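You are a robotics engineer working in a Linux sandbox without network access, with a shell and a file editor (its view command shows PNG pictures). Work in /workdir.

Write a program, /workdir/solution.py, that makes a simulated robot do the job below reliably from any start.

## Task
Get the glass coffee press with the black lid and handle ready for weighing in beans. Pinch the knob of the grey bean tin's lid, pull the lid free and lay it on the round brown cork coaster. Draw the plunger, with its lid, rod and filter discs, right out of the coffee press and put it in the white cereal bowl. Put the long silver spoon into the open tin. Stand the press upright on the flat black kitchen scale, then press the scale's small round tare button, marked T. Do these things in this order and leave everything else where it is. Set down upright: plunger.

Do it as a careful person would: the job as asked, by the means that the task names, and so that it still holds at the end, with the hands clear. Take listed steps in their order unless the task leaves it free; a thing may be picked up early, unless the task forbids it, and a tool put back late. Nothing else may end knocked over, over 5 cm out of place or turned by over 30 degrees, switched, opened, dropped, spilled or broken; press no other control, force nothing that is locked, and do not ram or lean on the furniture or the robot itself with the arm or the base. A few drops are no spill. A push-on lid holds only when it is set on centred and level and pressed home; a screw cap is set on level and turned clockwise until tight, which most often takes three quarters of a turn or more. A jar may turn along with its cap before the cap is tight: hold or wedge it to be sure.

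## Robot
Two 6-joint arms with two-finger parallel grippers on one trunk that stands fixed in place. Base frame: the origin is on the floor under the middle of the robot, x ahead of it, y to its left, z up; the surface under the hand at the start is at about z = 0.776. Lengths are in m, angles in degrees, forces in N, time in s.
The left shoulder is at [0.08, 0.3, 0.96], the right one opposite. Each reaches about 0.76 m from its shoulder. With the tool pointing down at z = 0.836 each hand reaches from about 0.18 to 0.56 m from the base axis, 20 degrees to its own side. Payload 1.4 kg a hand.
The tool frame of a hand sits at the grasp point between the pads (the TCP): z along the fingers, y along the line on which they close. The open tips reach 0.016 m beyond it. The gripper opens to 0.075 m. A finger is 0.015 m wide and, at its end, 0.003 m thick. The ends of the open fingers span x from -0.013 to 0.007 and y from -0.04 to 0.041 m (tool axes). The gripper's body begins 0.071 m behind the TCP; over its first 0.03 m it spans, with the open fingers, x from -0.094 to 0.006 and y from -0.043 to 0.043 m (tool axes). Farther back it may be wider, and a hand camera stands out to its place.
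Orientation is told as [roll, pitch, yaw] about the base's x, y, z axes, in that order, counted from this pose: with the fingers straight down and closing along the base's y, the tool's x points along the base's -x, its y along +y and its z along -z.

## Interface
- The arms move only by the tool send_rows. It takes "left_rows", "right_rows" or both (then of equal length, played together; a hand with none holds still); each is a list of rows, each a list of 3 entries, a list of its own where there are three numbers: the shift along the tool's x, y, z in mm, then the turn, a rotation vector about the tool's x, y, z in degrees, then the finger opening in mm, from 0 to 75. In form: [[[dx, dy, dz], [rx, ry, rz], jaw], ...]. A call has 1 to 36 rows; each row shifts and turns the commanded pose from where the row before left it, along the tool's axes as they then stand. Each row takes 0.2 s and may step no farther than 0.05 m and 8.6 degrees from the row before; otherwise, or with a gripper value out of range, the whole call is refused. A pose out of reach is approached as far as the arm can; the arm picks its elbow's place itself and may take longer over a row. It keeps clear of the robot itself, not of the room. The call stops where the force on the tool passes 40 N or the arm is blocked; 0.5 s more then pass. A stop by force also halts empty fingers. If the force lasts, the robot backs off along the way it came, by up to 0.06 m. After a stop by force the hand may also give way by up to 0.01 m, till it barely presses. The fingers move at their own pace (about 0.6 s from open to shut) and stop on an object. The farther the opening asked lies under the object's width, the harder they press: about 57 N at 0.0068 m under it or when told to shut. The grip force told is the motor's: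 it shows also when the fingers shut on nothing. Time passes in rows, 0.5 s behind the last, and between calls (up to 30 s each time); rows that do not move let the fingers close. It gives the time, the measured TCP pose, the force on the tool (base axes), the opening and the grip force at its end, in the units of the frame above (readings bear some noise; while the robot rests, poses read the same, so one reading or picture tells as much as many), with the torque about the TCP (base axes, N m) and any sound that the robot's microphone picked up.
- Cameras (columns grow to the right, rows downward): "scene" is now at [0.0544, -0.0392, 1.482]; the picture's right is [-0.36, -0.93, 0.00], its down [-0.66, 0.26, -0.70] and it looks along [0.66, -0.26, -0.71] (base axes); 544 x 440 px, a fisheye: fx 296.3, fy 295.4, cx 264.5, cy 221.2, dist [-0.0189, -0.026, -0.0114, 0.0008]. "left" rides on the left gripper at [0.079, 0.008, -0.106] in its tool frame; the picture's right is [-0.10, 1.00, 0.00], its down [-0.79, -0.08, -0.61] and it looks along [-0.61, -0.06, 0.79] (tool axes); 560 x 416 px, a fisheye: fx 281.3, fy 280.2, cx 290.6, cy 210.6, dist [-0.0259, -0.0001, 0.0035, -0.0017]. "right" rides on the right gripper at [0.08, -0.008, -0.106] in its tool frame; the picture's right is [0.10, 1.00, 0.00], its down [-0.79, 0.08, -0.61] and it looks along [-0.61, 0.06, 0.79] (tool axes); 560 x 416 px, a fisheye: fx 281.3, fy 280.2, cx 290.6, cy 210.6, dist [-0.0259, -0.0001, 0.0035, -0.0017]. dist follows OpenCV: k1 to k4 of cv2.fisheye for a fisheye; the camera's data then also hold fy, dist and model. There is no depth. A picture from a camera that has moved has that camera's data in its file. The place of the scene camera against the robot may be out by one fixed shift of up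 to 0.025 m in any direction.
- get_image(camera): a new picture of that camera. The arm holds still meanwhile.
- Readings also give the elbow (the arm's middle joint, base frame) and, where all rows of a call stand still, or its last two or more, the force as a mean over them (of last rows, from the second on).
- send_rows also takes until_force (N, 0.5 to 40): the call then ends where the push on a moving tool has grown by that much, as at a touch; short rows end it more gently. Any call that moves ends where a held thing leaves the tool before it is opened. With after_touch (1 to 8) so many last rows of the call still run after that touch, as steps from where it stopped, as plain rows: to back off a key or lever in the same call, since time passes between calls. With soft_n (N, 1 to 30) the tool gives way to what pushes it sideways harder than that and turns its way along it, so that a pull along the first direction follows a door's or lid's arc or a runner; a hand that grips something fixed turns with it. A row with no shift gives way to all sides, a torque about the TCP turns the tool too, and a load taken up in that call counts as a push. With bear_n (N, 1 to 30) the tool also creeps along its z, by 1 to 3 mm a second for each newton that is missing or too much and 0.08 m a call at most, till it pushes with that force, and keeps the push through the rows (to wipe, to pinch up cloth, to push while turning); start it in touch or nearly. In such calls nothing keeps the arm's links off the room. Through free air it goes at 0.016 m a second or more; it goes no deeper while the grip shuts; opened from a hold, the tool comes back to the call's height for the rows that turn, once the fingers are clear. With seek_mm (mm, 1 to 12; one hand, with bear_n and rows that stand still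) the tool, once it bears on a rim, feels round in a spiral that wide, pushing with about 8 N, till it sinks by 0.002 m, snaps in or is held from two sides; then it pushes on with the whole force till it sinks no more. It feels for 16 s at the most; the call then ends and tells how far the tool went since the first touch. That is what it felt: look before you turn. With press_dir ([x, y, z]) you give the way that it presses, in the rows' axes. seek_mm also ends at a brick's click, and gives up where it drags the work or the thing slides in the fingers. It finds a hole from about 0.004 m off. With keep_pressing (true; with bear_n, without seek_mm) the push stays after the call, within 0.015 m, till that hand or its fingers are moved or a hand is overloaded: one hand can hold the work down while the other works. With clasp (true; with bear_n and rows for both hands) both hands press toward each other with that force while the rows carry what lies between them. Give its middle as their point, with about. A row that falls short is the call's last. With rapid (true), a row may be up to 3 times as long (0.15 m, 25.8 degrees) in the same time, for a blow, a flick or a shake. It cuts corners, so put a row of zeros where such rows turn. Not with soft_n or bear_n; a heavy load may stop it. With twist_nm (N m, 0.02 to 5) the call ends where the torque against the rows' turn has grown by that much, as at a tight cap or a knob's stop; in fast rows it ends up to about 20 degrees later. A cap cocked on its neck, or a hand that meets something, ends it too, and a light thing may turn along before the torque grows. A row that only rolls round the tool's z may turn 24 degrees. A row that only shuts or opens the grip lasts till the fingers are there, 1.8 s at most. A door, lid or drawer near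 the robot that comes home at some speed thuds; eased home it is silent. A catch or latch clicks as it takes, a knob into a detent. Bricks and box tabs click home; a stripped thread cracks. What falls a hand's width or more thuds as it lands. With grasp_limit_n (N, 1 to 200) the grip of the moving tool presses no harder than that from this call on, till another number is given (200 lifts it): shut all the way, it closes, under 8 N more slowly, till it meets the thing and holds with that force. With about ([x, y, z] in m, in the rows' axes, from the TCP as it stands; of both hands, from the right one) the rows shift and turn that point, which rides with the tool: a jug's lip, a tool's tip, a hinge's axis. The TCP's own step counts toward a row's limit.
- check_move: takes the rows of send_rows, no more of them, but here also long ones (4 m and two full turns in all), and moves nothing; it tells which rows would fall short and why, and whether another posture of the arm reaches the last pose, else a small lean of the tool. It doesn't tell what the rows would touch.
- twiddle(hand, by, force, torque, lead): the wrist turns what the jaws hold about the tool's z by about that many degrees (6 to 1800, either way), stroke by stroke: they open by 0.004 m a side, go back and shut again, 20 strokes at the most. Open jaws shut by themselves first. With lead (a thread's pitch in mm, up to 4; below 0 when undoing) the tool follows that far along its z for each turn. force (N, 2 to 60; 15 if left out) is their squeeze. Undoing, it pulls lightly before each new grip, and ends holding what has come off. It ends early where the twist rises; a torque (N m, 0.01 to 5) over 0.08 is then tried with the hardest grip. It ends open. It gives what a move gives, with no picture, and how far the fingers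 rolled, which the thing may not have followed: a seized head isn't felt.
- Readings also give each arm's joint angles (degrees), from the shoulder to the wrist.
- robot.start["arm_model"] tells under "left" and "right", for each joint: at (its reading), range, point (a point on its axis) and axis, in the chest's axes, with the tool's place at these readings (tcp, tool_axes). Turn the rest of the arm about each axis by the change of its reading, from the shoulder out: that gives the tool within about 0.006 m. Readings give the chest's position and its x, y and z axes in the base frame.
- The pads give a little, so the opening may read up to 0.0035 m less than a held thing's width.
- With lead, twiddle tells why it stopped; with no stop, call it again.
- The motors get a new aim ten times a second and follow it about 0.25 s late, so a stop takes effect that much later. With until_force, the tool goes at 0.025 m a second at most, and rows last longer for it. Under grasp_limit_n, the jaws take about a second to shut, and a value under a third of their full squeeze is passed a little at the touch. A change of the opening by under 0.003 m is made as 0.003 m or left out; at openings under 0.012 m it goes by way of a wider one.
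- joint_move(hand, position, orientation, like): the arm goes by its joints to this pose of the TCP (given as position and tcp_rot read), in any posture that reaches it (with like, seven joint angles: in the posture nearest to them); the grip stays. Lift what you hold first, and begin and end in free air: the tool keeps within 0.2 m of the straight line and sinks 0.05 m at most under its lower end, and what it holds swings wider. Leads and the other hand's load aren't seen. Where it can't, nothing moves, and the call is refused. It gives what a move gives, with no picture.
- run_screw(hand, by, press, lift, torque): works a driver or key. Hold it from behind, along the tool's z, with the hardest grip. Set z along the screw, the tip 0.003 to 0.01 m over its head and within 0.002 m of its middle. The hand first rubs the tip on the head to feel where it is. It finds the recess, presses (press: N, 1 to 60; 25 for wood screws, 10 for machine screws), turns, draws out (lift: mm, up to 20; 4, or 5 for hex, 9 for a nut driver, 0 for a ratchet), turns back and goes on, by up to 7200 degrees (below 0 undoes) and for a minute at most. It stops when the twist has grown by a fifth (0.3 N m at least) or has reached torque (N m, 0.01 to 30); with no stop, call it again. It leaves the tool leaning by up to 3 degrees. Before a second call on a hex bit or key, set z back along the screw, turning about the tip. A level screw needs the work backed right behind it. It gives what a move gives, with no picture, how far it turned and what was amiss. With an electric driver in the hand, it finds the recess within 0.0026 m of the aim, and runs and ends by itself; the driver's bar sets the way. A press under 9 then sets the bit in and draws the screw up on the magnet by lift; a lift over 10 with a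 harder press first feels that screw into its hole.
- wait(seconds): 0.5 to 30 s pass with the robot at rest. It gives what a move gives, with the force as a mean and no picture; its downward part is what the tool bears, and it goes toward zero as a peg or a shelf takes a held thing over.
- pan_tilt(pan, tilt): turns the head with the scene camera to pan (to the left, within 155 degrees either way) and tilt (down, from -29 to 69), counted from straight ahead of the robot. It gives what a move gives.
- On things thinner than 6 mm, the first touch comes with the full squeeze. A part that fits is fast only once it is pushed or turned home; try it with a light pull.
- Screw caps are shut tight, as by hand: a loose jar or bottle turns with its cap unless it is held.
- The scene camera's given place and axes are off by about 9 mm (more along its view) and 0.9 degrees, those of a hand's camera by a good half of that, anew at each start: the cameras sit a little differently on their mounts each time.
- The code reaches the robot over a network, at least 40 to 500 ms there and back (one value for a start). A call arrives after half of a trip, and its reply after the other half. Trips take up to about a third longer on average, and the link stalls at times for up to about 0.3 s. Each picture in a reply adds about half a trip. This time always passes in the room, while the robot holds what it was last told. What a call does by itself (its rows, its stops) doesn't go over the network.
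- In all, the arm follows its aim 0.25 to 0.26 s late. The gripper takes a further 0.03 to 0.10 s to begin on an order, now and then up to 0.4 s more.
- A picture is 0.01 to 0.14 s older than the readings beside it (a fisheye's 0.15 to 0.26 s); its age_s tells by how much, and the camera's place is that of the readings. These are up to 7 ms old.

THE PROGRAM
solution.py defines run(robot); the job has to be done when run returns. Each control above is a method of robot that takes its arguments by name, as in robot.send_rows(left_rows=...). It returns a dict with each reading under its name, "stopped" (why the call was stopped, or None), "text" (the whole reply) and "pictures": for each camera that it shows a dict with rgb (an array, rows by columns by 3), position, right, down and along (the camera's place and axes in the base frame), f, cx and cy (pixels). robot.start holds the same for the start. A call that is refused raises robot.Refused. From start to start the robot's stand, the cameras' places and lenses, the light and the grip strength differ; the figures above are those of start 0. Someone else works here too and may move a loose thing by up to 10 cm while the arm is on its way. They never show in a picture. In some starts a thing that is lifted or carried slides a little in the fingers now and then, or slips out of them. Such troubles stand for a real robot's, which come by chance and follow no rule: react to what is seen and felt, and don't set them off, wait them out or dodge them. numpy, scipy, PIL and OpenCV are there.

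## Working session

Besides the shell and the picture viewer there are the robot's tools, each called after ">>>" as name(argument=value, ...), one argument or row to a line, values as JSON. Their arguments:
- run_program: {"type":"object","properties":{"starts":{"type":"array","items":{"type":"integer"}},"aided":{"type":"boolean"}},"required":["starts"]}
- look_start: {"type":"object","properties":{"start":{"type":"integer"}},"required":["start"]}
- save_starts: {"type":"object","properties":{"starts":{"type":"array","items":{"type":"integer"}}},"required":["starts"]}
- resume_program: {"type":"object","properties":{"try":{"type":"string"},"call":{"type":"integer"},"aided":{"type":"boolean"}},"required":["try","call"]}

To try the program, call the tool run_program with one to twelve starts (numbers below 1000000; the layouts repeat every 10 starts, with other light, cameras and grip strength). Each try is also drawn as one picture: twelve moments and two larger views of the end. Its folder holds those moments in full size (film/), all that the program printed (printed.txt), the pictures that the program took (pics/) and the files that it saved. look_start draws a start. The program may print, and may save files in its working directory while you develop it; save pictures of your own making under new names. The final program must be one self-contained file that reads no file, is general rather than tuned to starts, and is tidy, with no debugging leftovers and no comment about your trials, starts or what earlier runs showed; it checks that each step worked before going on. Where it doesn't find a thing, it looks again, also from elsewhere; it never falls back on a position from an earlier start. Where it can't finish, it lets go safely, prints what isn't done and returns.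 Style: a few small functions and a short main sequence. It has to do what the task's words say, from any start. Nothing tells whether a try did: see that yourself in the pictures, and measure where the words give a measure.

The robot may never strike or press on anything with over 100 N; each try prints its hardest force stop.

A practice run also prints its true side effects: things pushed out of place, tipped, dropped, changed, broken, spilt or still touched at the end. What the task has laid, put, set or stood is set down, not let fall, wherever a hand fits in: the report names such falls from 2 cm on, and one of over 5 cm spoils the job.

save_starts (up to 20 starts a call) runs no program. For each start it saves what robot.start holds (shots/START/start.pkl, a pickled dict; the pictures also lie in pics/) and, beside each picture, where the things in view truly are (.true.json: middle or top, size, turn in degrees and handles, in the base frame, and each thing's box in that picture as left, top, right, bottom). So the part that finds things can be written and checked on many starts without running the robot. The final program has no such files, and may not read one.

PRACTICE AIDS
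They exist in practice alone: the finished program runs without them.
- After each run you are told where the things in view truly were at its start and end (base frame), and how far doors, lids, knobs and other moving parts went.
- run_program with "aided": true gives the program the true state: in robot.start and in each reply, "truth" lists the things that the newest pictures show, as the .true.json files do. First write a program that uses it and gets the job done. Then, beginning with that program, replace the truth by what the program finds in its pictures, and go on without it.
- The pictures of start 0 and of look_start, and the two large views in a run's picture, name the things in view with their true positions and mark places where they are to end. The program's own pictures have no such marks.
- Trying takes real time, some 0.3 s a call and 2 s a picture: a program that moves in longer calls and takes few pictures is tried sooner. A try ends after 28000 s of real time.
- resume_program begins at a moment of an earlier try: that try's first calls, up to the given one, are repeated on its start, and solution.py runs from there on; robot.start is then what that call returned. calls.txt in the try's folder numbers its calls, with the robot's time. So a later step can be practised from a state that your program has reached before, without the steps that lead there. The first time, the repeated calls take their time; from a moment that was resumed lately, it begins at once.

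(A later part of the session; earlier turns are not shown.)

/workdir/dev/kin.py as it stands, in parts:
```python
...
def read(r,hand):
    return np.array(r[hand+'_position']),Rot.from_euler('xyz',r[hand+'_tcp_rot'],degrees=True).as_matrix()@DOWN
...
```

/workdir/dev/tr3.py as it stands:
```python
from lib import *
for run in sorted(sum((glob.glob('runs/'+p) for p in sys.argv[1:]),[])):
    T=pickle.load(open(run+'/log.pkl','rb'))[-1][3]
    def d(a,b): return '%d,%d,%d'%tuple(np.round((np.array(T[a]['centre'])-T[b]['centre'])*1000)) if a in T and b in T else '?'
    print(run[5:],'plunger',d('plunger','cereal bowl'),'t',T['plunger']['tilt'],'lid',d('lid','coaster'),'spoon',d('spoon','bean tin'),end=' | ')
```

```bash
cd /workdir && wc -l src/*.py && cat src/p*.py dev/debug.py > solution.py && python -c "import ast;ast.parse(open('solution.py').read())" && cat src/p6_job.py && cat dev/last.sh
```

```text
  188 src/p1_geometry.py
  343 src/p2_vision.py
  192 src/p3_search.py
  146 src/p4_plan.py
  144 src/p5_rig.py
  399 src/p6_job.py
 1412 total


# ---------------------------------------------------------------- the chores

HEADINGS = range(0, 360, 15)


def all_round(seat, step=10):
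    return [spin(2, np.radians(turn)) @ seat for turn in range(0, 360, step)]


def spoon_grip(along, pitch, lean):
    """Across the raised part of the handle, with the fingertips just off the counter."""
    grip = shift(*spoon_handle(along)[0]) @ spin(0, np.radians(lean)) @ pointing(180, pitch) @ shift(0.001)
    lowest = min(apply(grip, points)[:, 2].min() for points, _ in gripper(0.009)[:4])
    return shift(y=0.01 * grip[1, 2]) @ backed(grip, (lowest - 0.001) / grip[2, 2])


def pinched_spoon(seat, width):
    """The pads centre the spoon's handle and roll it till they lie on its edges or, at a small width, on its faces."""
    handle = shift(*spoon_handle(-0.02)[0]) @ spin(1, -0.16)
    held = seat @ handle
    axis = held[:3, 2 if width < 0.004 else 1]
    turn = unit(np.cross(axis, [0, axis[1], 0])) * np.arccos(min(abs(axis[1]), 1))
    return shift(held[0, 3], 0, 0.008) @ from_twist([0, 0, 0, *turn]) @ shift(*-held[:3, 3]) @ seat


def leaning_spoon(roll):
    """The spoon's pose in the tin, with its bowl down."""
    return shift(0.026, 0, 0.012) @ spin(1, np.radians(59)) @ spin(0, np.radians(roll)) @ shift(-0.094, 0, -0.008)


def press_seat(short, turn):
    """A (cost, pose) of the press on the scale: best in the pan's middle, with its handle away from the button."""
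    return short * 60 + (abs(turn + 60) < 45), shift(y=-short) @ PLACES["press"][1] @ spin(2, np.radians(turn))


def touching(point, *orientation):
    return shift(*point) @ pointing(*orientation) @ shift(*-FINGERTIP)


LID = Chore("lid", "coaster",
            grips=[(abs(tilt - 25) / 60, pointing(heading, tilt) @ shift(0.0015, 0, -0.007))
                   for heading in HEADINGS for tilt in range(5, 70, 10)],
            seats=[(0, seat) for seat in all_round(PLACES["lid"][1])],
            opening=50, widths=(0.015, 0.026), rise=0.045, hover=0.03, weight=0.7, leeway=0.02)
PLUNGER = Chore("plunger", "bowl",
                grips=[(abs(tilt - 55) / 60 + 200 * short, pointing(heading, tilt) @ shift(0.004, 0, -short))
                       for heading in HEADINGS for tilt in range(35, 110, 10) for short in (0, 0.009)],
                seats=[(0, seat) for seat in all_round(PLACES["plunger"][1])],
                opening=60, widths=(0.023, 0.035), rise=0.178, hover=0.075, weight=1.3, leeway=0.035)
SPOON = Chore("spoon", "tin",
              grips=[(cost * (1 + (pitch / 40) ** 2 + (lean / 30) ** 2), spoon_grip(along, pitch, lean))
                     for cost, along in ((1, -0.02), (1.5, -0.035))
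                     for pitch in range(-20, 41, 10) for lean in range(-55, 56, 5)],
              seats=[(abs(roll) / 100, seat)
                     for roll in range(-90, 91, 30) for seat in all_round(leaning_spoon(roll), 15)],
              opening=32, widths=(0.0004, 0.016), rise=0.035, hover=0.11, weight=0.3, leeway=0.03, slant=0.25)
BY_HANDLE = [(cost, shift(0.097, 0, height) @ pointing(heading, tilt) @ shift(z=0.002))
             for heading in (-90, 90) for cost, tilt, height in ((0, 74, 0.092), (0.3, 80, 0.098))]
BY_RIM = [(5 + tilt / 60, grip) for heading in (-90, 90) for tilt in (10, 25, 40, 55)
          for grip in all_round(shift(0.046, 0, 0.168) @ pointing(heading, tilt), 15)[3:-2]]
PRESS = Chore("press", "scale",
              grips=BY_HANDLE + BY_RIM,
              seats=[press_seat(short, turn) for short in (0, 0.01, 0.02) for turn in range(-180, 180, 10)],
              opening=44, widths=(0.001, 0.022), rise=0.045, hover=0.025, weight=4.1, leeway=0.02)
TAPS = [(abs(tilt - 30) / 60, [touching(BUTTON, heading, tilt)]) for heading in HEADINGS for tilt in range(15, 56, 5)]
SWEEPS = [((tilt + abs(skew)) / 60, [touching([along, side * y, 0.004], side * 90 + skew, tilt - steeper, roll)
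                                     for y, steeper in ((0.014, 0), (-0.046, 10))])
          for along in (-0.075, -0.045) for side in (-1, 1) for roll in (-90, 90)
          for skew in range(-45, 46, 15) for tilt in range(25, 66, 5)]


# ---------------------------------------------------------------- finding and checking

SOLIDS = ("press", "scale", "tin", "coaster", "bowl", "lid", "plunger")


def survey(rig, wanted):
    """Makes sure where these things are, with the head and the arms elsewhere if need be. Gives the last view."""
    world, in_place = rig.world, {}
    for glance in np.repeat([0, 30, -30, 70, -70], len(PARKINGS)):
        rig.park()
        x, y, _ = sum((world.pose(name)[:3, 3] for name in world.things), np.array([0.01, 0, 0]))
        rig.call("pan_tilt", pan=float(np.clip(np.degrees(np.arctan2(y, x)) + glance, -150, 150)), tilt=52)
        loose = [name for name in SOLIDS if world.holder.get(name) not in SIDE]
        view, verdicts = rig.look("scene", loose)
        in_place.update(verdicts)
        for name in loose:
            if not in_place.get(name, name in world.holder) and locate(world, view, name):
                in_place.update(dict.fromkeys([name, *world.riders(name)], True))
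        lost = [name for name in SOLIDS if not world.known(name) or (name in wanted and not in_place.get(name, True))]
        if not lost:
            return view
        rig.parkings.append(rig.parkings.pop(0))
    for name in set(lost) & set(NESTS):
        world.forget(NESTS[name][0])
    raise Trouble("can't find the " + " or the ".join(lost))


def find_spoon(rig):
    """The spoon hardly shows from afar, so the hands' cameras sweep the counter for it. Gives what it is on or in."""
    world, tin = rig.world, rig.world.pose("tin")[:3, 3]
    hands, sightings = sorted(SIDE, key=lambda hand: np.linalg.norm(tin - shoulder(hand))), []
    for turns, hand in itertools.product([(-56, -42, -28, -14), (-84, -70, 0, 14)], hands):
        rig.jaw[hand], in_tin = 15, False
        for turn in turns:
            rig.assume(hand, np.r_[np.radians(np.clip(turn - SIDE[hand] * bearing(hand, tin), -140, 45)), PEERING])
            view, in_place = rig.look(hand, ["tin"])
            sightings.append(sight_spoon(world, view))
            in_tin = in_tin or (in_place.get("tin") and spoon_in_tin(world, view))
        rig.park()
        score, pose = max(sightings, key=first)
        if score > 0.6:
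            break
        if in_tin:
            return "tin"
    if not note_spoon(world, score, pose):
        raise Trouble("can't find the spoon")
    return "counter"


def confirm(rig, cameras, name):
    """Looks at a thing again, and breaks the step off if it isn't where it was."""
    world, verdicts = rig.world, []
    for camera in cameras:
        view, in_place = rig.look(camera, [name])
        verdicts += in_place.values()
        if name == "spoon":
            verdicts.append(note_spoon(world, *SpoonSearch(world, view).sideways(world.pose(name))))
    if verdicts and not any(verdicts):
        raise Trouble(f"the {name} isn't where it was")


def is_done(rig, view, chore):
    world = rig.world
    if chore is SPOON:
        return world.holder.get("spoon") != "counter" and (spoon_in_tin(world, view) or find_spoon(rig) == "tin")
    seat = world.seat(chore.thing)
    return (world.holder[chore.thing] == chore.place and tilt_of(seat) < 10
            and min(gap(seat, goal)[0] for _, goal in chore.seats) < chore.leeway)


# ---------------------------------------------------------------- handling

AWKWARD = 7.5  # cost of a grip at the edge of the arm's reach
GENTLE = 6  # N; under this squeeze the fingers close slowly
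GIVE = 0.004  # how much closer than planned the hand may come to things once it has had a good look
DEPTH_OFFSET = 0.004  # along the fingers, from the held plunger's fitted outline to its axis


def close_in(rig, hand, name, grip):
    """Nears a tool pose on a thing, looking at the thing on the way."""
    world = rig.world
    stand = world.holder[name] if name in NESTS and world.holder[name] == NESTS[name][0] else name
    space = Space(world, hand, rig.jaw[hand])
    far = [distance for distance in (0.13, 0.1, 0.075) if space.cost([backed(world.pose(name) @ grip, distance)]) < 3]
    for distance in (*far[:1], STANDOFF):
        rig.reach(hand, backed(world.pose(name) @ grip, distance))
        world.loosen(stand, sliding(stand, 2))
        confirm(rig, [hand], stand)
    if Space(world, hand, 0, [name, world.holder[name]]).cost([world.pose(name) @ grip], GIVE) == np.inf:
        raise Trouble(f"this grip doesn't reach the {name}")


def touch(rig, hand, name, pose):
    """Lowers the shut fingers to a tool pose on a thing."""
    rig.jaw[hand] = 0
    close_in(rig, hand, name, pose)
    tool = rig.world.pose(name) @ pose
    rig.move(hand, shift(z=0.01) @ tool)
    rig.settle(hand, shift(z=0.01) @ tool)
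    rig.move(hand, shift(z=-0.003) @ tool)


def lift_off(rig, hand):
    rig.bear(hand, 0.0)
    rig.move(hand, shift(z=0.012) @ backed(rig.world.pose(hand)))


def draw_near(rig, missed):
    """Sweeps the spoon's handle toward the robot if it lies awkwardly for a grip, and tells whether it did."""
    cost, hand, stroke = best_stroke(rig.world, "spoon", SWEEPS)
    if cost == np.inf or best_grip(rig.world, SPOON, missed)[0] < AWKWARD:
        return False
    touch(rig, hand, "spoon", stroke[0])
    with suppress(Trouble):
        rig.bear(hand, -2.0, FINGERTIP)
        rig.move(hand, rig.world.pose("spoon") @ stroke[1])
    rig.world.forget("spoon")
    lift_off(rig, hand)
    return True


def let_go(rig, hand, chore):
    """Takes the strain off the arm, opens the fingers little by little and backs away, never downward."""
    if chore.thing == "spoon" and rig.world.holder.get("spoon") == "counter":
        rig.world.forget("spoon")
    rig.load[hand] = 0.0, np.zeros(3)
    rig.nudge(hand, rig.world.joints[hand] - rig.aim[hand])
    width = max(1000 * rig.readings[hand + "_width"], 12)
    for stage in (width + 0.5, width + 4, max(chore.opening, width + 4)):
        rig.set_jaw(hand, min(stage, 75))
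    tool = rig.world.pose(hand)
    rig.move(hand, shift(z=2 * STANDOFF * max(tool[2, 2], 0)) @ backed(tool))


def scoop(rig, hand):
    """Rests the fingertips on the counter; of slanting fingers the lower one slides in under the spoon's handle."""
    spoon = rig.world.pose("spoon")
    rig.bear(hand, -2.5, FINGERTIP)
    for _ in range(3):
        tool = inverse(spoon) @ rig.world.pose(hand)
        aside = apply(inverse(tool), spoon_handle(-0.02))[0, 1] + 0.02 * tool[2, 1]
        if abs(aside) > 0.003:
            rig.steer(hand, shift(*aside / tool[1, 1] * spoon[:3, 1]))
    rig.steer(hand, shift(z=-0.016 * abs(tool[2, 1])))


def bed_in(rig, hand):
    """Circles with the held thing, so that it slides down into the hollow that it is pressed on."""
    aim, turns = links(hand, rig.aim[hand])[-1], np.linspace(0, 6 * np.pi, 25)[1:]
    offsets = 0.009 * np.sin(turns / 6) * [np.cos(turns), np.sin(turns)]
    rig.play(hand, [solve_joints(hand, shift(x, y) @ aim) for x, y in offsets.T], rest=1)


def stand_plumb(rig, hand):
    """The plunger swivels in the bowl and stands only if it is plumb, so its top is swung over the bowl's middle."""
    world = rig.world
    rig.bear(hand, -2.5)
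    for _ in range(5):
        bed_in(rig, hand)
        world.loosen("plunger", spread(1, 3))
        rig.look(hand, [])
        top = apply(world.pose("plunger"), 0.07 * UP) + DEPTH_OFFSET * world.pose(hand)[:3, 2]
        pivot = apply(world.pose("bowl"), 0.065 * UP)
        turn = np.cross(unit(top - pivot), UP)
        if np.linalg.norm(turn) < np.radians(1):
            return
        rig.steer(hand, shift(*pivot) @ from_twist([0, 0, 0, *np.clip(turn, -0.06, 0.06)]) @ shift(*-pivot))


def check_hold(rig, chore):
    """Breaks the step off if the thing has slipped out of the fingers."""
    hand = rig.world.holder.get(chore.thing)
    if hand in SIDE and rig.set_jaw(hand, 0) < 0.7 * chore.widths[0]:
        rig.world.forget(chore.thing)
        let_go(rig, hand, chore)
        raise Trouble(f"the {chore.thing} slipped")


def pick_up(rig, chore, missed):
    world, name = rig.world, chore.thing
    hand, grip, turn = plan(world, chore, missed)
    rig.jaw[hand] = chore.opening
    close_in(rig, hand, name, grip)
    tool, width = world.pose(name) @ grip, 0.0
    with suppress(Trouble):
        rig.move(hand, tool)
        if chore is SPOON:
            scoop(rig, hand)
        else:
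            rig.settle(hand, tool)
        rig.set_jaw(hand, 0, GENTLE)
        width = rig.set_jaw(hand, 0)
    if not chore.widths[0] < width < chore.widths[1]:
        missed.append((hand, grip))
        let_go(rig, hand, chore)
        raise Trouble(f"the fingers missed the {name}")
    raised, seat = shift(z=chore.rise) @ world.pose(hand), inverse(world.pose(hand)) @ world.pose(name)
    rig.origin = world.holder[name], world.seat(name) @ spin(2, turn), inverse(seat)
    world.put(name, hand, pinched_spoon(seat, width) if chore is SPOON else seat, spread(2, 1.5))
    rig.refuge[hand] = world.joints_for(hand, raised)
    rig.bear(hand, chore.weight, world.seat(name)[:3, 3])
    rig.move(hand, raised)
    check_hold(rig, chore)
    rig.look(hand, [])


def set_down(rig, chore):
    """Lowers the held thing onto its place and lets go; false if that is out of reach or the way is blocked."""
    world, name = rig.world, chore.thing
    hand, held = world.holder[name], world.seat(name)
    cost, seat = best_seat(Space(world, hand, 0, [name]), chore, inverse(held), GIVE)
    if cost == np.inf:
        return False

    def above(height):
        return chore.lifted(world.pose(chore.place) @ seat, height) @ inverse(world.seat(name))

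    rig.reach(hand, above(chore.hover))
    world.loosen(name, spread(2, 1.5))
    confirm(rig, [hand, "scene"], chore.place)
    if gap(held, world.seat(name))[1] > 8:
        raise Trouble(f"the {name} has swung in the fingers")
    rig.move(hand, above(chore.hover))
    rig.move(hand, above(0.012))
    if world.pose(hand)[2, 3] > above(0.035)[2, 3]:
        rig.move(hand, above(chore.hover))
        return False
    rig.settle(hand, above(0.012))
    rig.move(hand, above(-0.003))
    if chore.place == "bowl":
        stand_plumb(rig, hand)
    rig.bear(hand, 0.0)
    world.put(name, chore.place, seat, spread([4, 4, 1], [1, 1, 3]))
    let_go(rig, hand, chore)
    rig.look(hand, [name])
    return True


def put_back(rig, chore):
    """Sets the held thing down as it stood before or, failing that, with the hand as it was then."""
    place, seat, grip = rig.origin
    seats = [(0, seat), (5, seat @ grip @ rig.world.seat(chore.thing))]
    set_down(rig, replace(chore, place=place, seats=seats, hover=chore.rise))


# ---------------------------------------------------------------- the job

def transfer(rig, chore, missed):
    """One go at moving a thing to its place; true once it is seen there."""
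    check_hold(rig, chore)
    view = survey(rig, [chore.thing, chore.place])
    if rig.world.holder.get(chore.thing) not in SIDE:
        if is_done(rig, view, chore):
            return True
        if chore is SPOON and draw_near(rig, missed):
            return False
        pick_up(rig, chore, missed)
    if not set_down(rig, chore):
        put_back(rig, chore)
    return False


def tare(rig, chore, missed):
    """One go at the tare button, with a push that grows till it clicks; true once the scale shows zero."""
    survey(rig, ["scale"])
    cost, hand, (tap,) = best_stroke(rig.world, "scale", TAPS)
    if cost == np.inf:
        raise Trouble("the tare button is out of reach")
    touch(rig, hand, "scale", tap)
    heard = rig.readings.get("heard", "")
    for force in (7, 14, 26):
        rig.bear(hand, -force, FINGERTIP)
        if "click" in heard + rig.readings.get("heard", ""):
            break
    lift_off(rig, hand)
    return shows_zero(rig.world, rig.look(hand, ["scale"])[0])


def persist(rig, step, chore):
    """Repeats a step till it is seen to have worked; tells what went wrong if it never does."""
    missed = []
    for _ in range(10):
        try:
            if step(rig, chore, missed):
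                return None
            reason = "the result doesn't look right"
        except (Trouble, ValueError, cv2.error) as trouble:
            reason = str(trouble)
    return reason


def get_ready(rig):
    for name, (holder, seat) in NESTS.items():
        rig.world.put(name, holder, seat, SEATED)
    for hand in SIDE:
        with suppress(Trouble):
            rig.move(hand, shift(z=0.15) @ rig.world.pose(hand) @ spin(1, -0.2), BRISK)


def stand_clear(rig, chore):
    """Puts back what is still held, and parks the arms."""
    for _ in range(3):
        with suppress(Trouble):
            if chore and rig.world.holder.get(chore.thing) in SIDE:
                put_back(rig, chore)
            rig.park()


STEPS = [
    ("laying the tin's lid on the coaster", transfer, LID),
    ("standing the plunger in the bowl", transfer, PLUNGER),
    ("putting the spoon in the tin", transfer, SPOON),
    ("standing the press on the scale", transfer, PRESS),
    ("taring the scale", tare, None),
]


def run(robot):
    rig = Rig(robot)
    get_ready(rig)
    for done, (_, step, chore) in enumerate(STEPS):
        reason = persist(rig, step, chore)
        if reason:
            print(f"Not done ({reason}):", "; ".join(words for words, _, _ in STEPS[done:]))
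            break
    stand_clear(rig, chore)
#!/bin/bash
cd /workdir; N=$(ls runs | tail -1 | cut -c1-3); dev/sum.sh $N | sed -E 's/runs\///; s/(pop|click|snap)@[0-9]+ //g' | cut -c1-500; OMP_NUM_THREADS=1 python3 dev/tr3.py "$N*"
```

>>> run_program(
  starts=[1007,1055,1076,1091,103,306],
  aided=true,
)

```text
start 1007: the program ran to its end; ended at 562 s after 248 calls; force stops 0; side effects: none; picture: runs/051_start1007/film.png
truly, at the start (base frame, m): bean tin middle [0.539, -0.299, 0.827], turned -133.0 degrees; plunger middle [0.389, -0.459, 0.905], turned -133.0 degrees; cereal bowl middle [0.288, -0.611, 0.816], turned -133.0 degrees; spoon middle [0.686, -0.258, 0.79], turned -133.0 degrees; coffee press middle [0.371, -0.479, 0.868], turned -133.0 degrees; kitchen scale pan top [0.611, -0.571, 0.8], turned -133.0 degrees; kitchen scale tare button middle [0.497, -0.54, 0.801], slid to -0.0 (shut 0.0, open 0.002); mug middle [0.118, -0.794, 0.829], turned 167.0 degrees; kettle switch middle [0.262, -0.795, 0.82], turned to 0.0 degrees (shut 0.0, open 14.0); top cutlery unit drawer middle [0.241, -0.763, 0.662], slid to 0.0 (shut 0.0, open 0.437); kettle middle [0.327, -0.87, 0.895], turned -153.0 degrees; kettle base middle [0.355, -0.856, 0.793], turned -153.0 degrees; kettle lid middle [0.353, -0.858, 0.996], turned to -0.0 degrees (shut 0.0, open 82.0); mug middle [-0.054, -0.891, 0.829], turned -133.0 degrees; second cutlery unit drawer middle [0.241, -0.763, 0.533], slid to 0.0 (shut 0.0, open 0.437); kitchen scale middle [0.598, -0.558, 0.791], turned -133.0 degrees
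truly, at the end (base frame, m): bean tin middle [0.542, -0.298, 0.827], turned -131.0 degrees; plunger middle [0.289, -0.614, 0.898], turned -162.0 degrees; cereal bowl middle [0.288, -0.611, 0.816], turned -133.0 degrees; spoon middle [0.567, -0.285, 0.857], turned -146.0 degrees; coffee press middle [0.599, -0.592, 0.886], turned -131.0 degrees; kitchen scale pan top [0.611, -0.571, 0.8], turned -133.0 degrees; kitchen scale tare button middle [0.497, -0.54, 0.801], slid to -0.0 (shut 0.0, open 0.002); kettle lid middle [0.353, -0.858, 0.996], turned to -0.0 degrees (shut 0.0, open 82.0); kettle switch middle [0.262, -0.795, 0.82], turned to 0.0 degrees (shut 0.0, open 14.0); mug middle [0.118, -0.794, 0.829], turned 167.0 degrees; kettle middle [0.327, -0.87, 0.895], turned -153.0 degrees
truly, parts that move: kitchen scale tare button slides from 0 (shut) to 2 (open) mm: -0 at the start, -0 to 2 on the way, -0 at the end; kettle switch turns from 0 (shut) to 14 (open) degrees: 0 at the start, 0 to 0 on the way, 0 at the end; top cutlery unit drawer slides from 0 (shut) to 437 (open) mm: 0 at the start, 0 to 0 on the way, 0 at the end; kettle lid turns from 0 (shut) to 82 (open) degrees: -0 at the start, -0 to -0 on the way, -0 at the end; second cutlery unit drawer slides from 0 (shut) to 437 (open) mm: 0 at the start, 0 to 0 on the way, 0 at the end; dry goods cupboard door turns from 0 (shut) to 90 (open) degrees: 0 at the start, 0 to 0 on the way, 0 at the end; coffee stock cupboard door turns from 0 (shut) to 90 (open) degrees: 0 at the start, 0 to 0 on the way, 0 at the end

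start 1055: the program ran to its end; ended at 718 s after 354 calls; force stops 0; side effects: none; picture: runs/051_start1055/film.png
truly, at the start (base frame, m): bean tin middle [0.591, -0.162, 0.827], turned -91.0 degrees; plunger middle [0.586, -0.382, 0.906], turned -91.0 degrees; cereal bowl middle [0.612, -0.563, 0.816], turned -91.0 degrees; spoon middle [0.674, -0.034, 0.791], turned -91.0 degrees; coffee press middle [0.585, -0.409, 0.869], turned -91.0 degrees; kitchen scale pan top [0.825, -0.317, 0.8], turned -91.0 degrees; lid middle [0.591, -0.162, 0.88], turned -91.0 degrees; coaster middle [0.508, -0.04, 0.785], turned -91.0 degrees; clear plastic bag middle [0.702, 0.365, 0.783], its own corners [[0.558, 0.511, 0.785], [0.591, 0.188, 0.784], [0.847, 0.214, 0.785], [0.815, 0.537, 0.784]], 100% lying open; saucer middle [0.64, 0.632, 0.793], turned -11.0 degrees; kitchen scale middle [0.807, -0.317, 0.791], turned -91.0 degrees
truly, at the end (base frame, m): bean tin middle [0.591, -0.165, 0.827], turned -92.0 degrees; plunger middle [0.613, -0.563, 0.899], turned -108.0 degrees; cereal bowl middle [0.611, -0.563, 0.816], turned -91.0 degrees; spoon middle [0.591, -0.138, 0.857], turned -106.0 degrees; coffee press middle [0.804, -0.342, 0.887], turned -102.0 degrees; kitchen scale pan top [0.825, -0.318, 0.8], turned -91.0 degrees; kitchen scale tare button middle [0.72, -0.37, 0.802], slid to -0.0 (shut 0.0, open 0.002)
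truly, parts that move: kitchen scale tare button slides from 0 (shut) to 2 (open) mm: -0 at the start, -0 to 2 on the way, -0 at the end; kettle switch turns from 0 (shut) to 14 (open) degrees: 0 at the start, 0 to 0 on the way, 0 at the end; kettle lid turns from 0 (shut) to 82 (open) degrees: -0 at the start, -0 to -0 on the way, -0 at the end; top cutlery unit drawer slides from 0 (shut) to 437 (open) mm: 0 at the start, 0 to 0 on the way, 0 at the end; second cutlery unit drawer slides from 0 (shut) to 437 (open) mm: 0 at the start, 0 to 0 on the way, 0 at the end

start 1076: the program ran to its end; ended at 300 s after 168 calls; force stops 0; side effects: none; picture: runs/051_start1076/film.png
truly, at the start (base frame, m): bean tin middle [0.578, -0.165, 0.827], turned -91.0 degrees; plunger middle [0.573, -0.385, 0.906], turned -91.0 degrees; cereal bowl middle [0.599, -0.565, 0.816], turned -91.0 degrees; spoon middle [0.661, -0.037, 0.791], turned -91.0 degrees; coffee press middle [0.573, -0.412, 0.869], turned -91.0 degrees; kitchen scale pan top [0.813, -0.32, 0.8], turned -91.0 degrees; lid middle [0.578, -0.165, 0.88], turned -91.0 degrees; coaster middle [0.496, -0.043, 0.785], turned -91.0 degrees; clear plastic bag middle [0.689, 0.362, 0.783], its own corners [[0.545, 0.509, 0.784], [0.578, 0.185, 0.784], [0.834, 0.211, 0.785], [0.802, 0.534, 0.784]], 100% lying open; kitchen scale middle [0.795, -0.32, 0.791], turned -91.0 degrees; saucer middle [0.626, 0.63, 0.793], turned -11.0 degrees
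truly, at the end (base frame, m): bean tin middle [0.578, -0.164, 0.827], turned -90.0 degrees; plunger middle [0.601, -0.566, 0.899], turned -99.0 degrees; cereal bowl middle [0.6, -0.564, 0.816], turned -93.0 degrees; spoon middle [0.578, -0.135, 0.859], turned -103.0 degrees; coffee press middle [0.803, -0.35, 0.887], turned -102.0 degrees; kitchen scale pan top [0.813, -0.32, 0.8], turned -91.0 degrees; kitchen scale tare button middle [0.708, -0.373, 0.801], slid to -0.0 (shut 0.0, open 0.002)
truly, parts that move: kitchen scale tare button slides from 0 (shut) to 2 (open) mm: -0 at the start, -0 to 2 on the way, -0 at the end; kettle switch turns from 0 (shut) to 14 (open) degrees: 0 at the start, 0 to 0 on the way, 0 at the end; kettle lid turns from 0 (shut) to 82 (open) degrees: -0 at the start, -0 to -0 on the way, -0 at the end; top cutlery unit drawer slides from 0 (shut) to 437 (open) mm: 0 at the start, 0 to 0 on the way, 0 at the end; second cutlery unit drawer slides from 0 (shut) to 437 (open) mm: 0 at the start, 0 to 0 on the way, 0 at the end

start 1091: the program ran to its end; ended at 516 s after 250 calls; force stops 0; side effects: coffee press lid on the floor; coffee press lid was dropped, not set down; picture: runs/051_start1091/film.png
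truly, at the start (base frame, m): bean tin middle [0.584, -0.191, 0.828], turned -95.0 degrees; plunger middle [0.565, -0.41, 0.906], turned -95.0 degrees; cereal bowl middle [0.58, -0.592, 0.817], turned -95.0 degrees; spoon middle [0.675, -0.068, 0.792], turned -95.0 degrees; coffee press middle [0.563, -0.437, 0.869], turned -95.0 degrees; kitchen scale pan top [0.808, -0.361, 0.801], turned -95.0 degrees; lid middle [0.584, -0.191, 0.881], turned -95.0 degrees; coaster middle [0.509, -0.064, 0.786], turned -95.0 degrees; clear plastic bag middle [0.728, 0.328, 0.784], its own corners [[0.593, 0.483, 0.785], [0.605, 0.159, 0.784], [0.863, 0.168, 0.786], [0.851, 0.493, 0.785]], 100% lying open; kitchen scale middle [0.79, -0.359, 0.792], turned -95.0 degrees; saucer middle [0.682, 0.599, 0.793], turned -15.0 degrees
truly, at the end (base frame, m): bean tin middle [0.583, -0.189, 0.828], turned -93.0 degrees; plunger middle [-0.285, -0.08, 0.068], turned -94.0 degrees; cereal bowl middle [0.58, -0.592, 0.817], turned -95.0 degrees; spoon middle [0.584, -0.158, 0.86], turned -115.0 degrees; coffee press middle [0.797, -0.385, 0.887], turned -105.0 degrees; kitchen scale tare button middle [0.7, -0.407, 0.802], slid to -0.0 (shut 0.0, open 0.002)
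truly, parts that move: kitchen scale tare button slides from 0 (shut) to 2 (open) mm: -0 at the start, -0 to 2 on the way, -0 at the end; kettle switch turns from 0 (shut) to 14 (open) degrees: 0 at the start, 0 to 0 on the way, 0 at the end; kettle lid turns from 0 (shut) to 82 (open) degrees: -0 at the start, -0 to -0 on the way, -0 at the end; top cutlery unit drawer slides from 0 (shut) to 437 (open) mm: 0 at the start, 0 to 0 on the way, 0 at the end; second cutlery unit drawer slides from 0 (shut) to 437 (open) mm: 0 at the start, 0 to 0 on the way, 0 at the end

start 103: the program ran to its end; ended at 394 s after 197 calls; force stops 0; side effects: none; picture: runs/051_start103/film.png
truly, at the start (base frame, m): bean tin middle [0.491, 0.282, 0.826], turned -51.0 degrees; plunger middle [0.631, 0.112, 0.905], turned -51.0 degrees; cereal bowl middle [0.768, -0.008, 0.815], turned -51.0 degrees; spoon middle [0.471, 0.434, 0.79], turned -51.0 degrees; coffee press middle [0.648, 0.092, 0.868], turned -51.0 degrees; kitchen scale pan top [0.77, 0.317, 0.799], turned -51.0 degrees; kitchen scale tare button middle [0.725, 0.209, 0.8], slid to -0.0 (shut 0.0, open 0.002); clear plastic bag middle [0.232, 0.755, 0.782], its own corners [[0.028, 0.772, 0.783], [0.263, 0.548, 0.783], [0.441, 0.734, 0.784], [0.206, 0.959, 0.783]], 100% lying open; coaster middle [0.349, 0.321, 0.784], turned -51.0 degrees; saucer middle [0.011, 0.917, 0.792], turned 29.0 degrees; lid middle [0.491, 0.282, 0.879], turned -51.0 degrees
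truly, at the end (base frame, m): bean tin middle [0.492, 0.283, 0.826], turned -50.0 degrees; plunger middle [0.767, -0.01, 0.898], turned -69.0 degrees; cereal bowl middle [0.768, -0.008, 0.815], turned -51.0 degrees; spoon middle [0.52, 0.285, 0.857], turned 177.0 degrees; coffee press middle [0.756, 0.3, 0.886], turned -140.0 degrees; kitchen scale pan top [0.77, 0.317, 0.799], turned -51.0 degrees; kitchen scale tare button middle [0.725, 0.209, 0.8], slid to -0.0 (shut 0.0, open 0.002); lid middle [0.35, 0.323, 0.809], turned -40.0 degrees; coaster middle [0.35, 0.321, 0.784], turned -51.0 degrees; clear plastic bag middle [0.232, 0.755, 0.782], its own corners [[0.028, 0.772, 0.783], [0.263, 0.548, 0.783], [0.441, 0.734, 0.784], [0.206, 0.959, 0.783]], 100% lying open
truly, parts that move: kitchen scale tare button slides from 0 (shut) to 2 (open) mm: -0 at the start, -0 to 2 on the way, -0 at the end; kettle switch turns from 0 (shut) to 14 (open) degrees: 0 at the start, 0 to 0 on the way, 0 at the end; kettle lid turns from 0 (shut) to 82 (open) degrees: -0 at the start, -0 to -0 on the way, -0 at the end; top cutlery unit drawer slides from 0 (shut) to 437 (open) mm: 0 at the start, 0 to 0 on the way, 0 at the end; second cutlery unit drawer slides from 0 (shut) to 437 (open) mm: 0 at the start, 0 to 0 on the way, 0 at the end

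start 306: the program ran to its end; ended at 429 s after 213 calls; force stops 0; side effects: none; picture: runs/051_start306/film.png
truly, at the start (base frame, m): bean tin middle [0.578, -0.165, 0.827], turned -91.0 degrees; plunger middle [0.573, -0.385, 0.906], turned -91.0 degrees; cereal bowl middle [0.599, -0.565, 0.816], turned -91.0 degrees; spoon middle [0.661, -0.037, 0.791], turned -91.0 degrees; coffee press middle [0.573, -0.412, 0.869], turned -91.0 degrees; kitchen scale pan top [0.813, -0.32, 0.8], turned -91.0 degrees; lid middle [0.578, -0.165, 0.88], turned -91.0 degrees; coaster middle [0.496, -0.043, 0.785], turned -91.0 degrees; clear plastic bag middle [0.689, 0.362, 0.783], its own corners [[0.545, 0.509, 0.784], [0.578, 0.185, 0.784], [0.834, 0.211, 0.785], [0.802, 0.534, 0.784]], 100% lying open; kitchen scale middle [0.795, -0.32, 0.791], turned -91.0 degrees; saucer middle [0.626, 0.63, 0.793], turned -11.0 degrees
truly, at the end (base frame, m): bean tin middle [0.578, -0.165, 0.827], turned -91.0 degrees; plunger middle [0.599, -0.566, 0.899], turned -101.0 degrees; cereal bowl middle [0.599, -0.565, 0.816], turned -91.0 degrees; spoon middle [0.581, -0.134, 0.859], turned -118.0 degrees; coffee press middle [0.792, -0.348, 0.887], turned -102.0 degrees; kitchen scale pan top [0.813, -0.32, 0.8], turned -91.0 degrees; kitchen scale tare button middle [0.708, -0.373, 0.801], slid to -0.0 (shut 0.0, open 0.002)
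truly, parts that move: kitchen scale tare button slides from 0 (shut) to 2 (open) mm: -0 at the start, -0 to 2 on the way, -0 at the end; kettle switch turns from 0 (shut) to 14 (open) degrees: 0 at the start, 0 to 0 on the way, 0 at the end; kettle lid turns from 0 (shut) to 82 (open) degrees: -0 at the start, -0 to -0 on the way, -0 at the end; top cutlery unit drawer slides from 0 (shut) to 437 (open) mm: 0 at the start, 0 to 0 on the way, 0 at the end; second cutlery unit drawer slides from 0 (shut) to 437 (open) mm: 0 at the start, 0 to 0 on the way, 0 at the end
```

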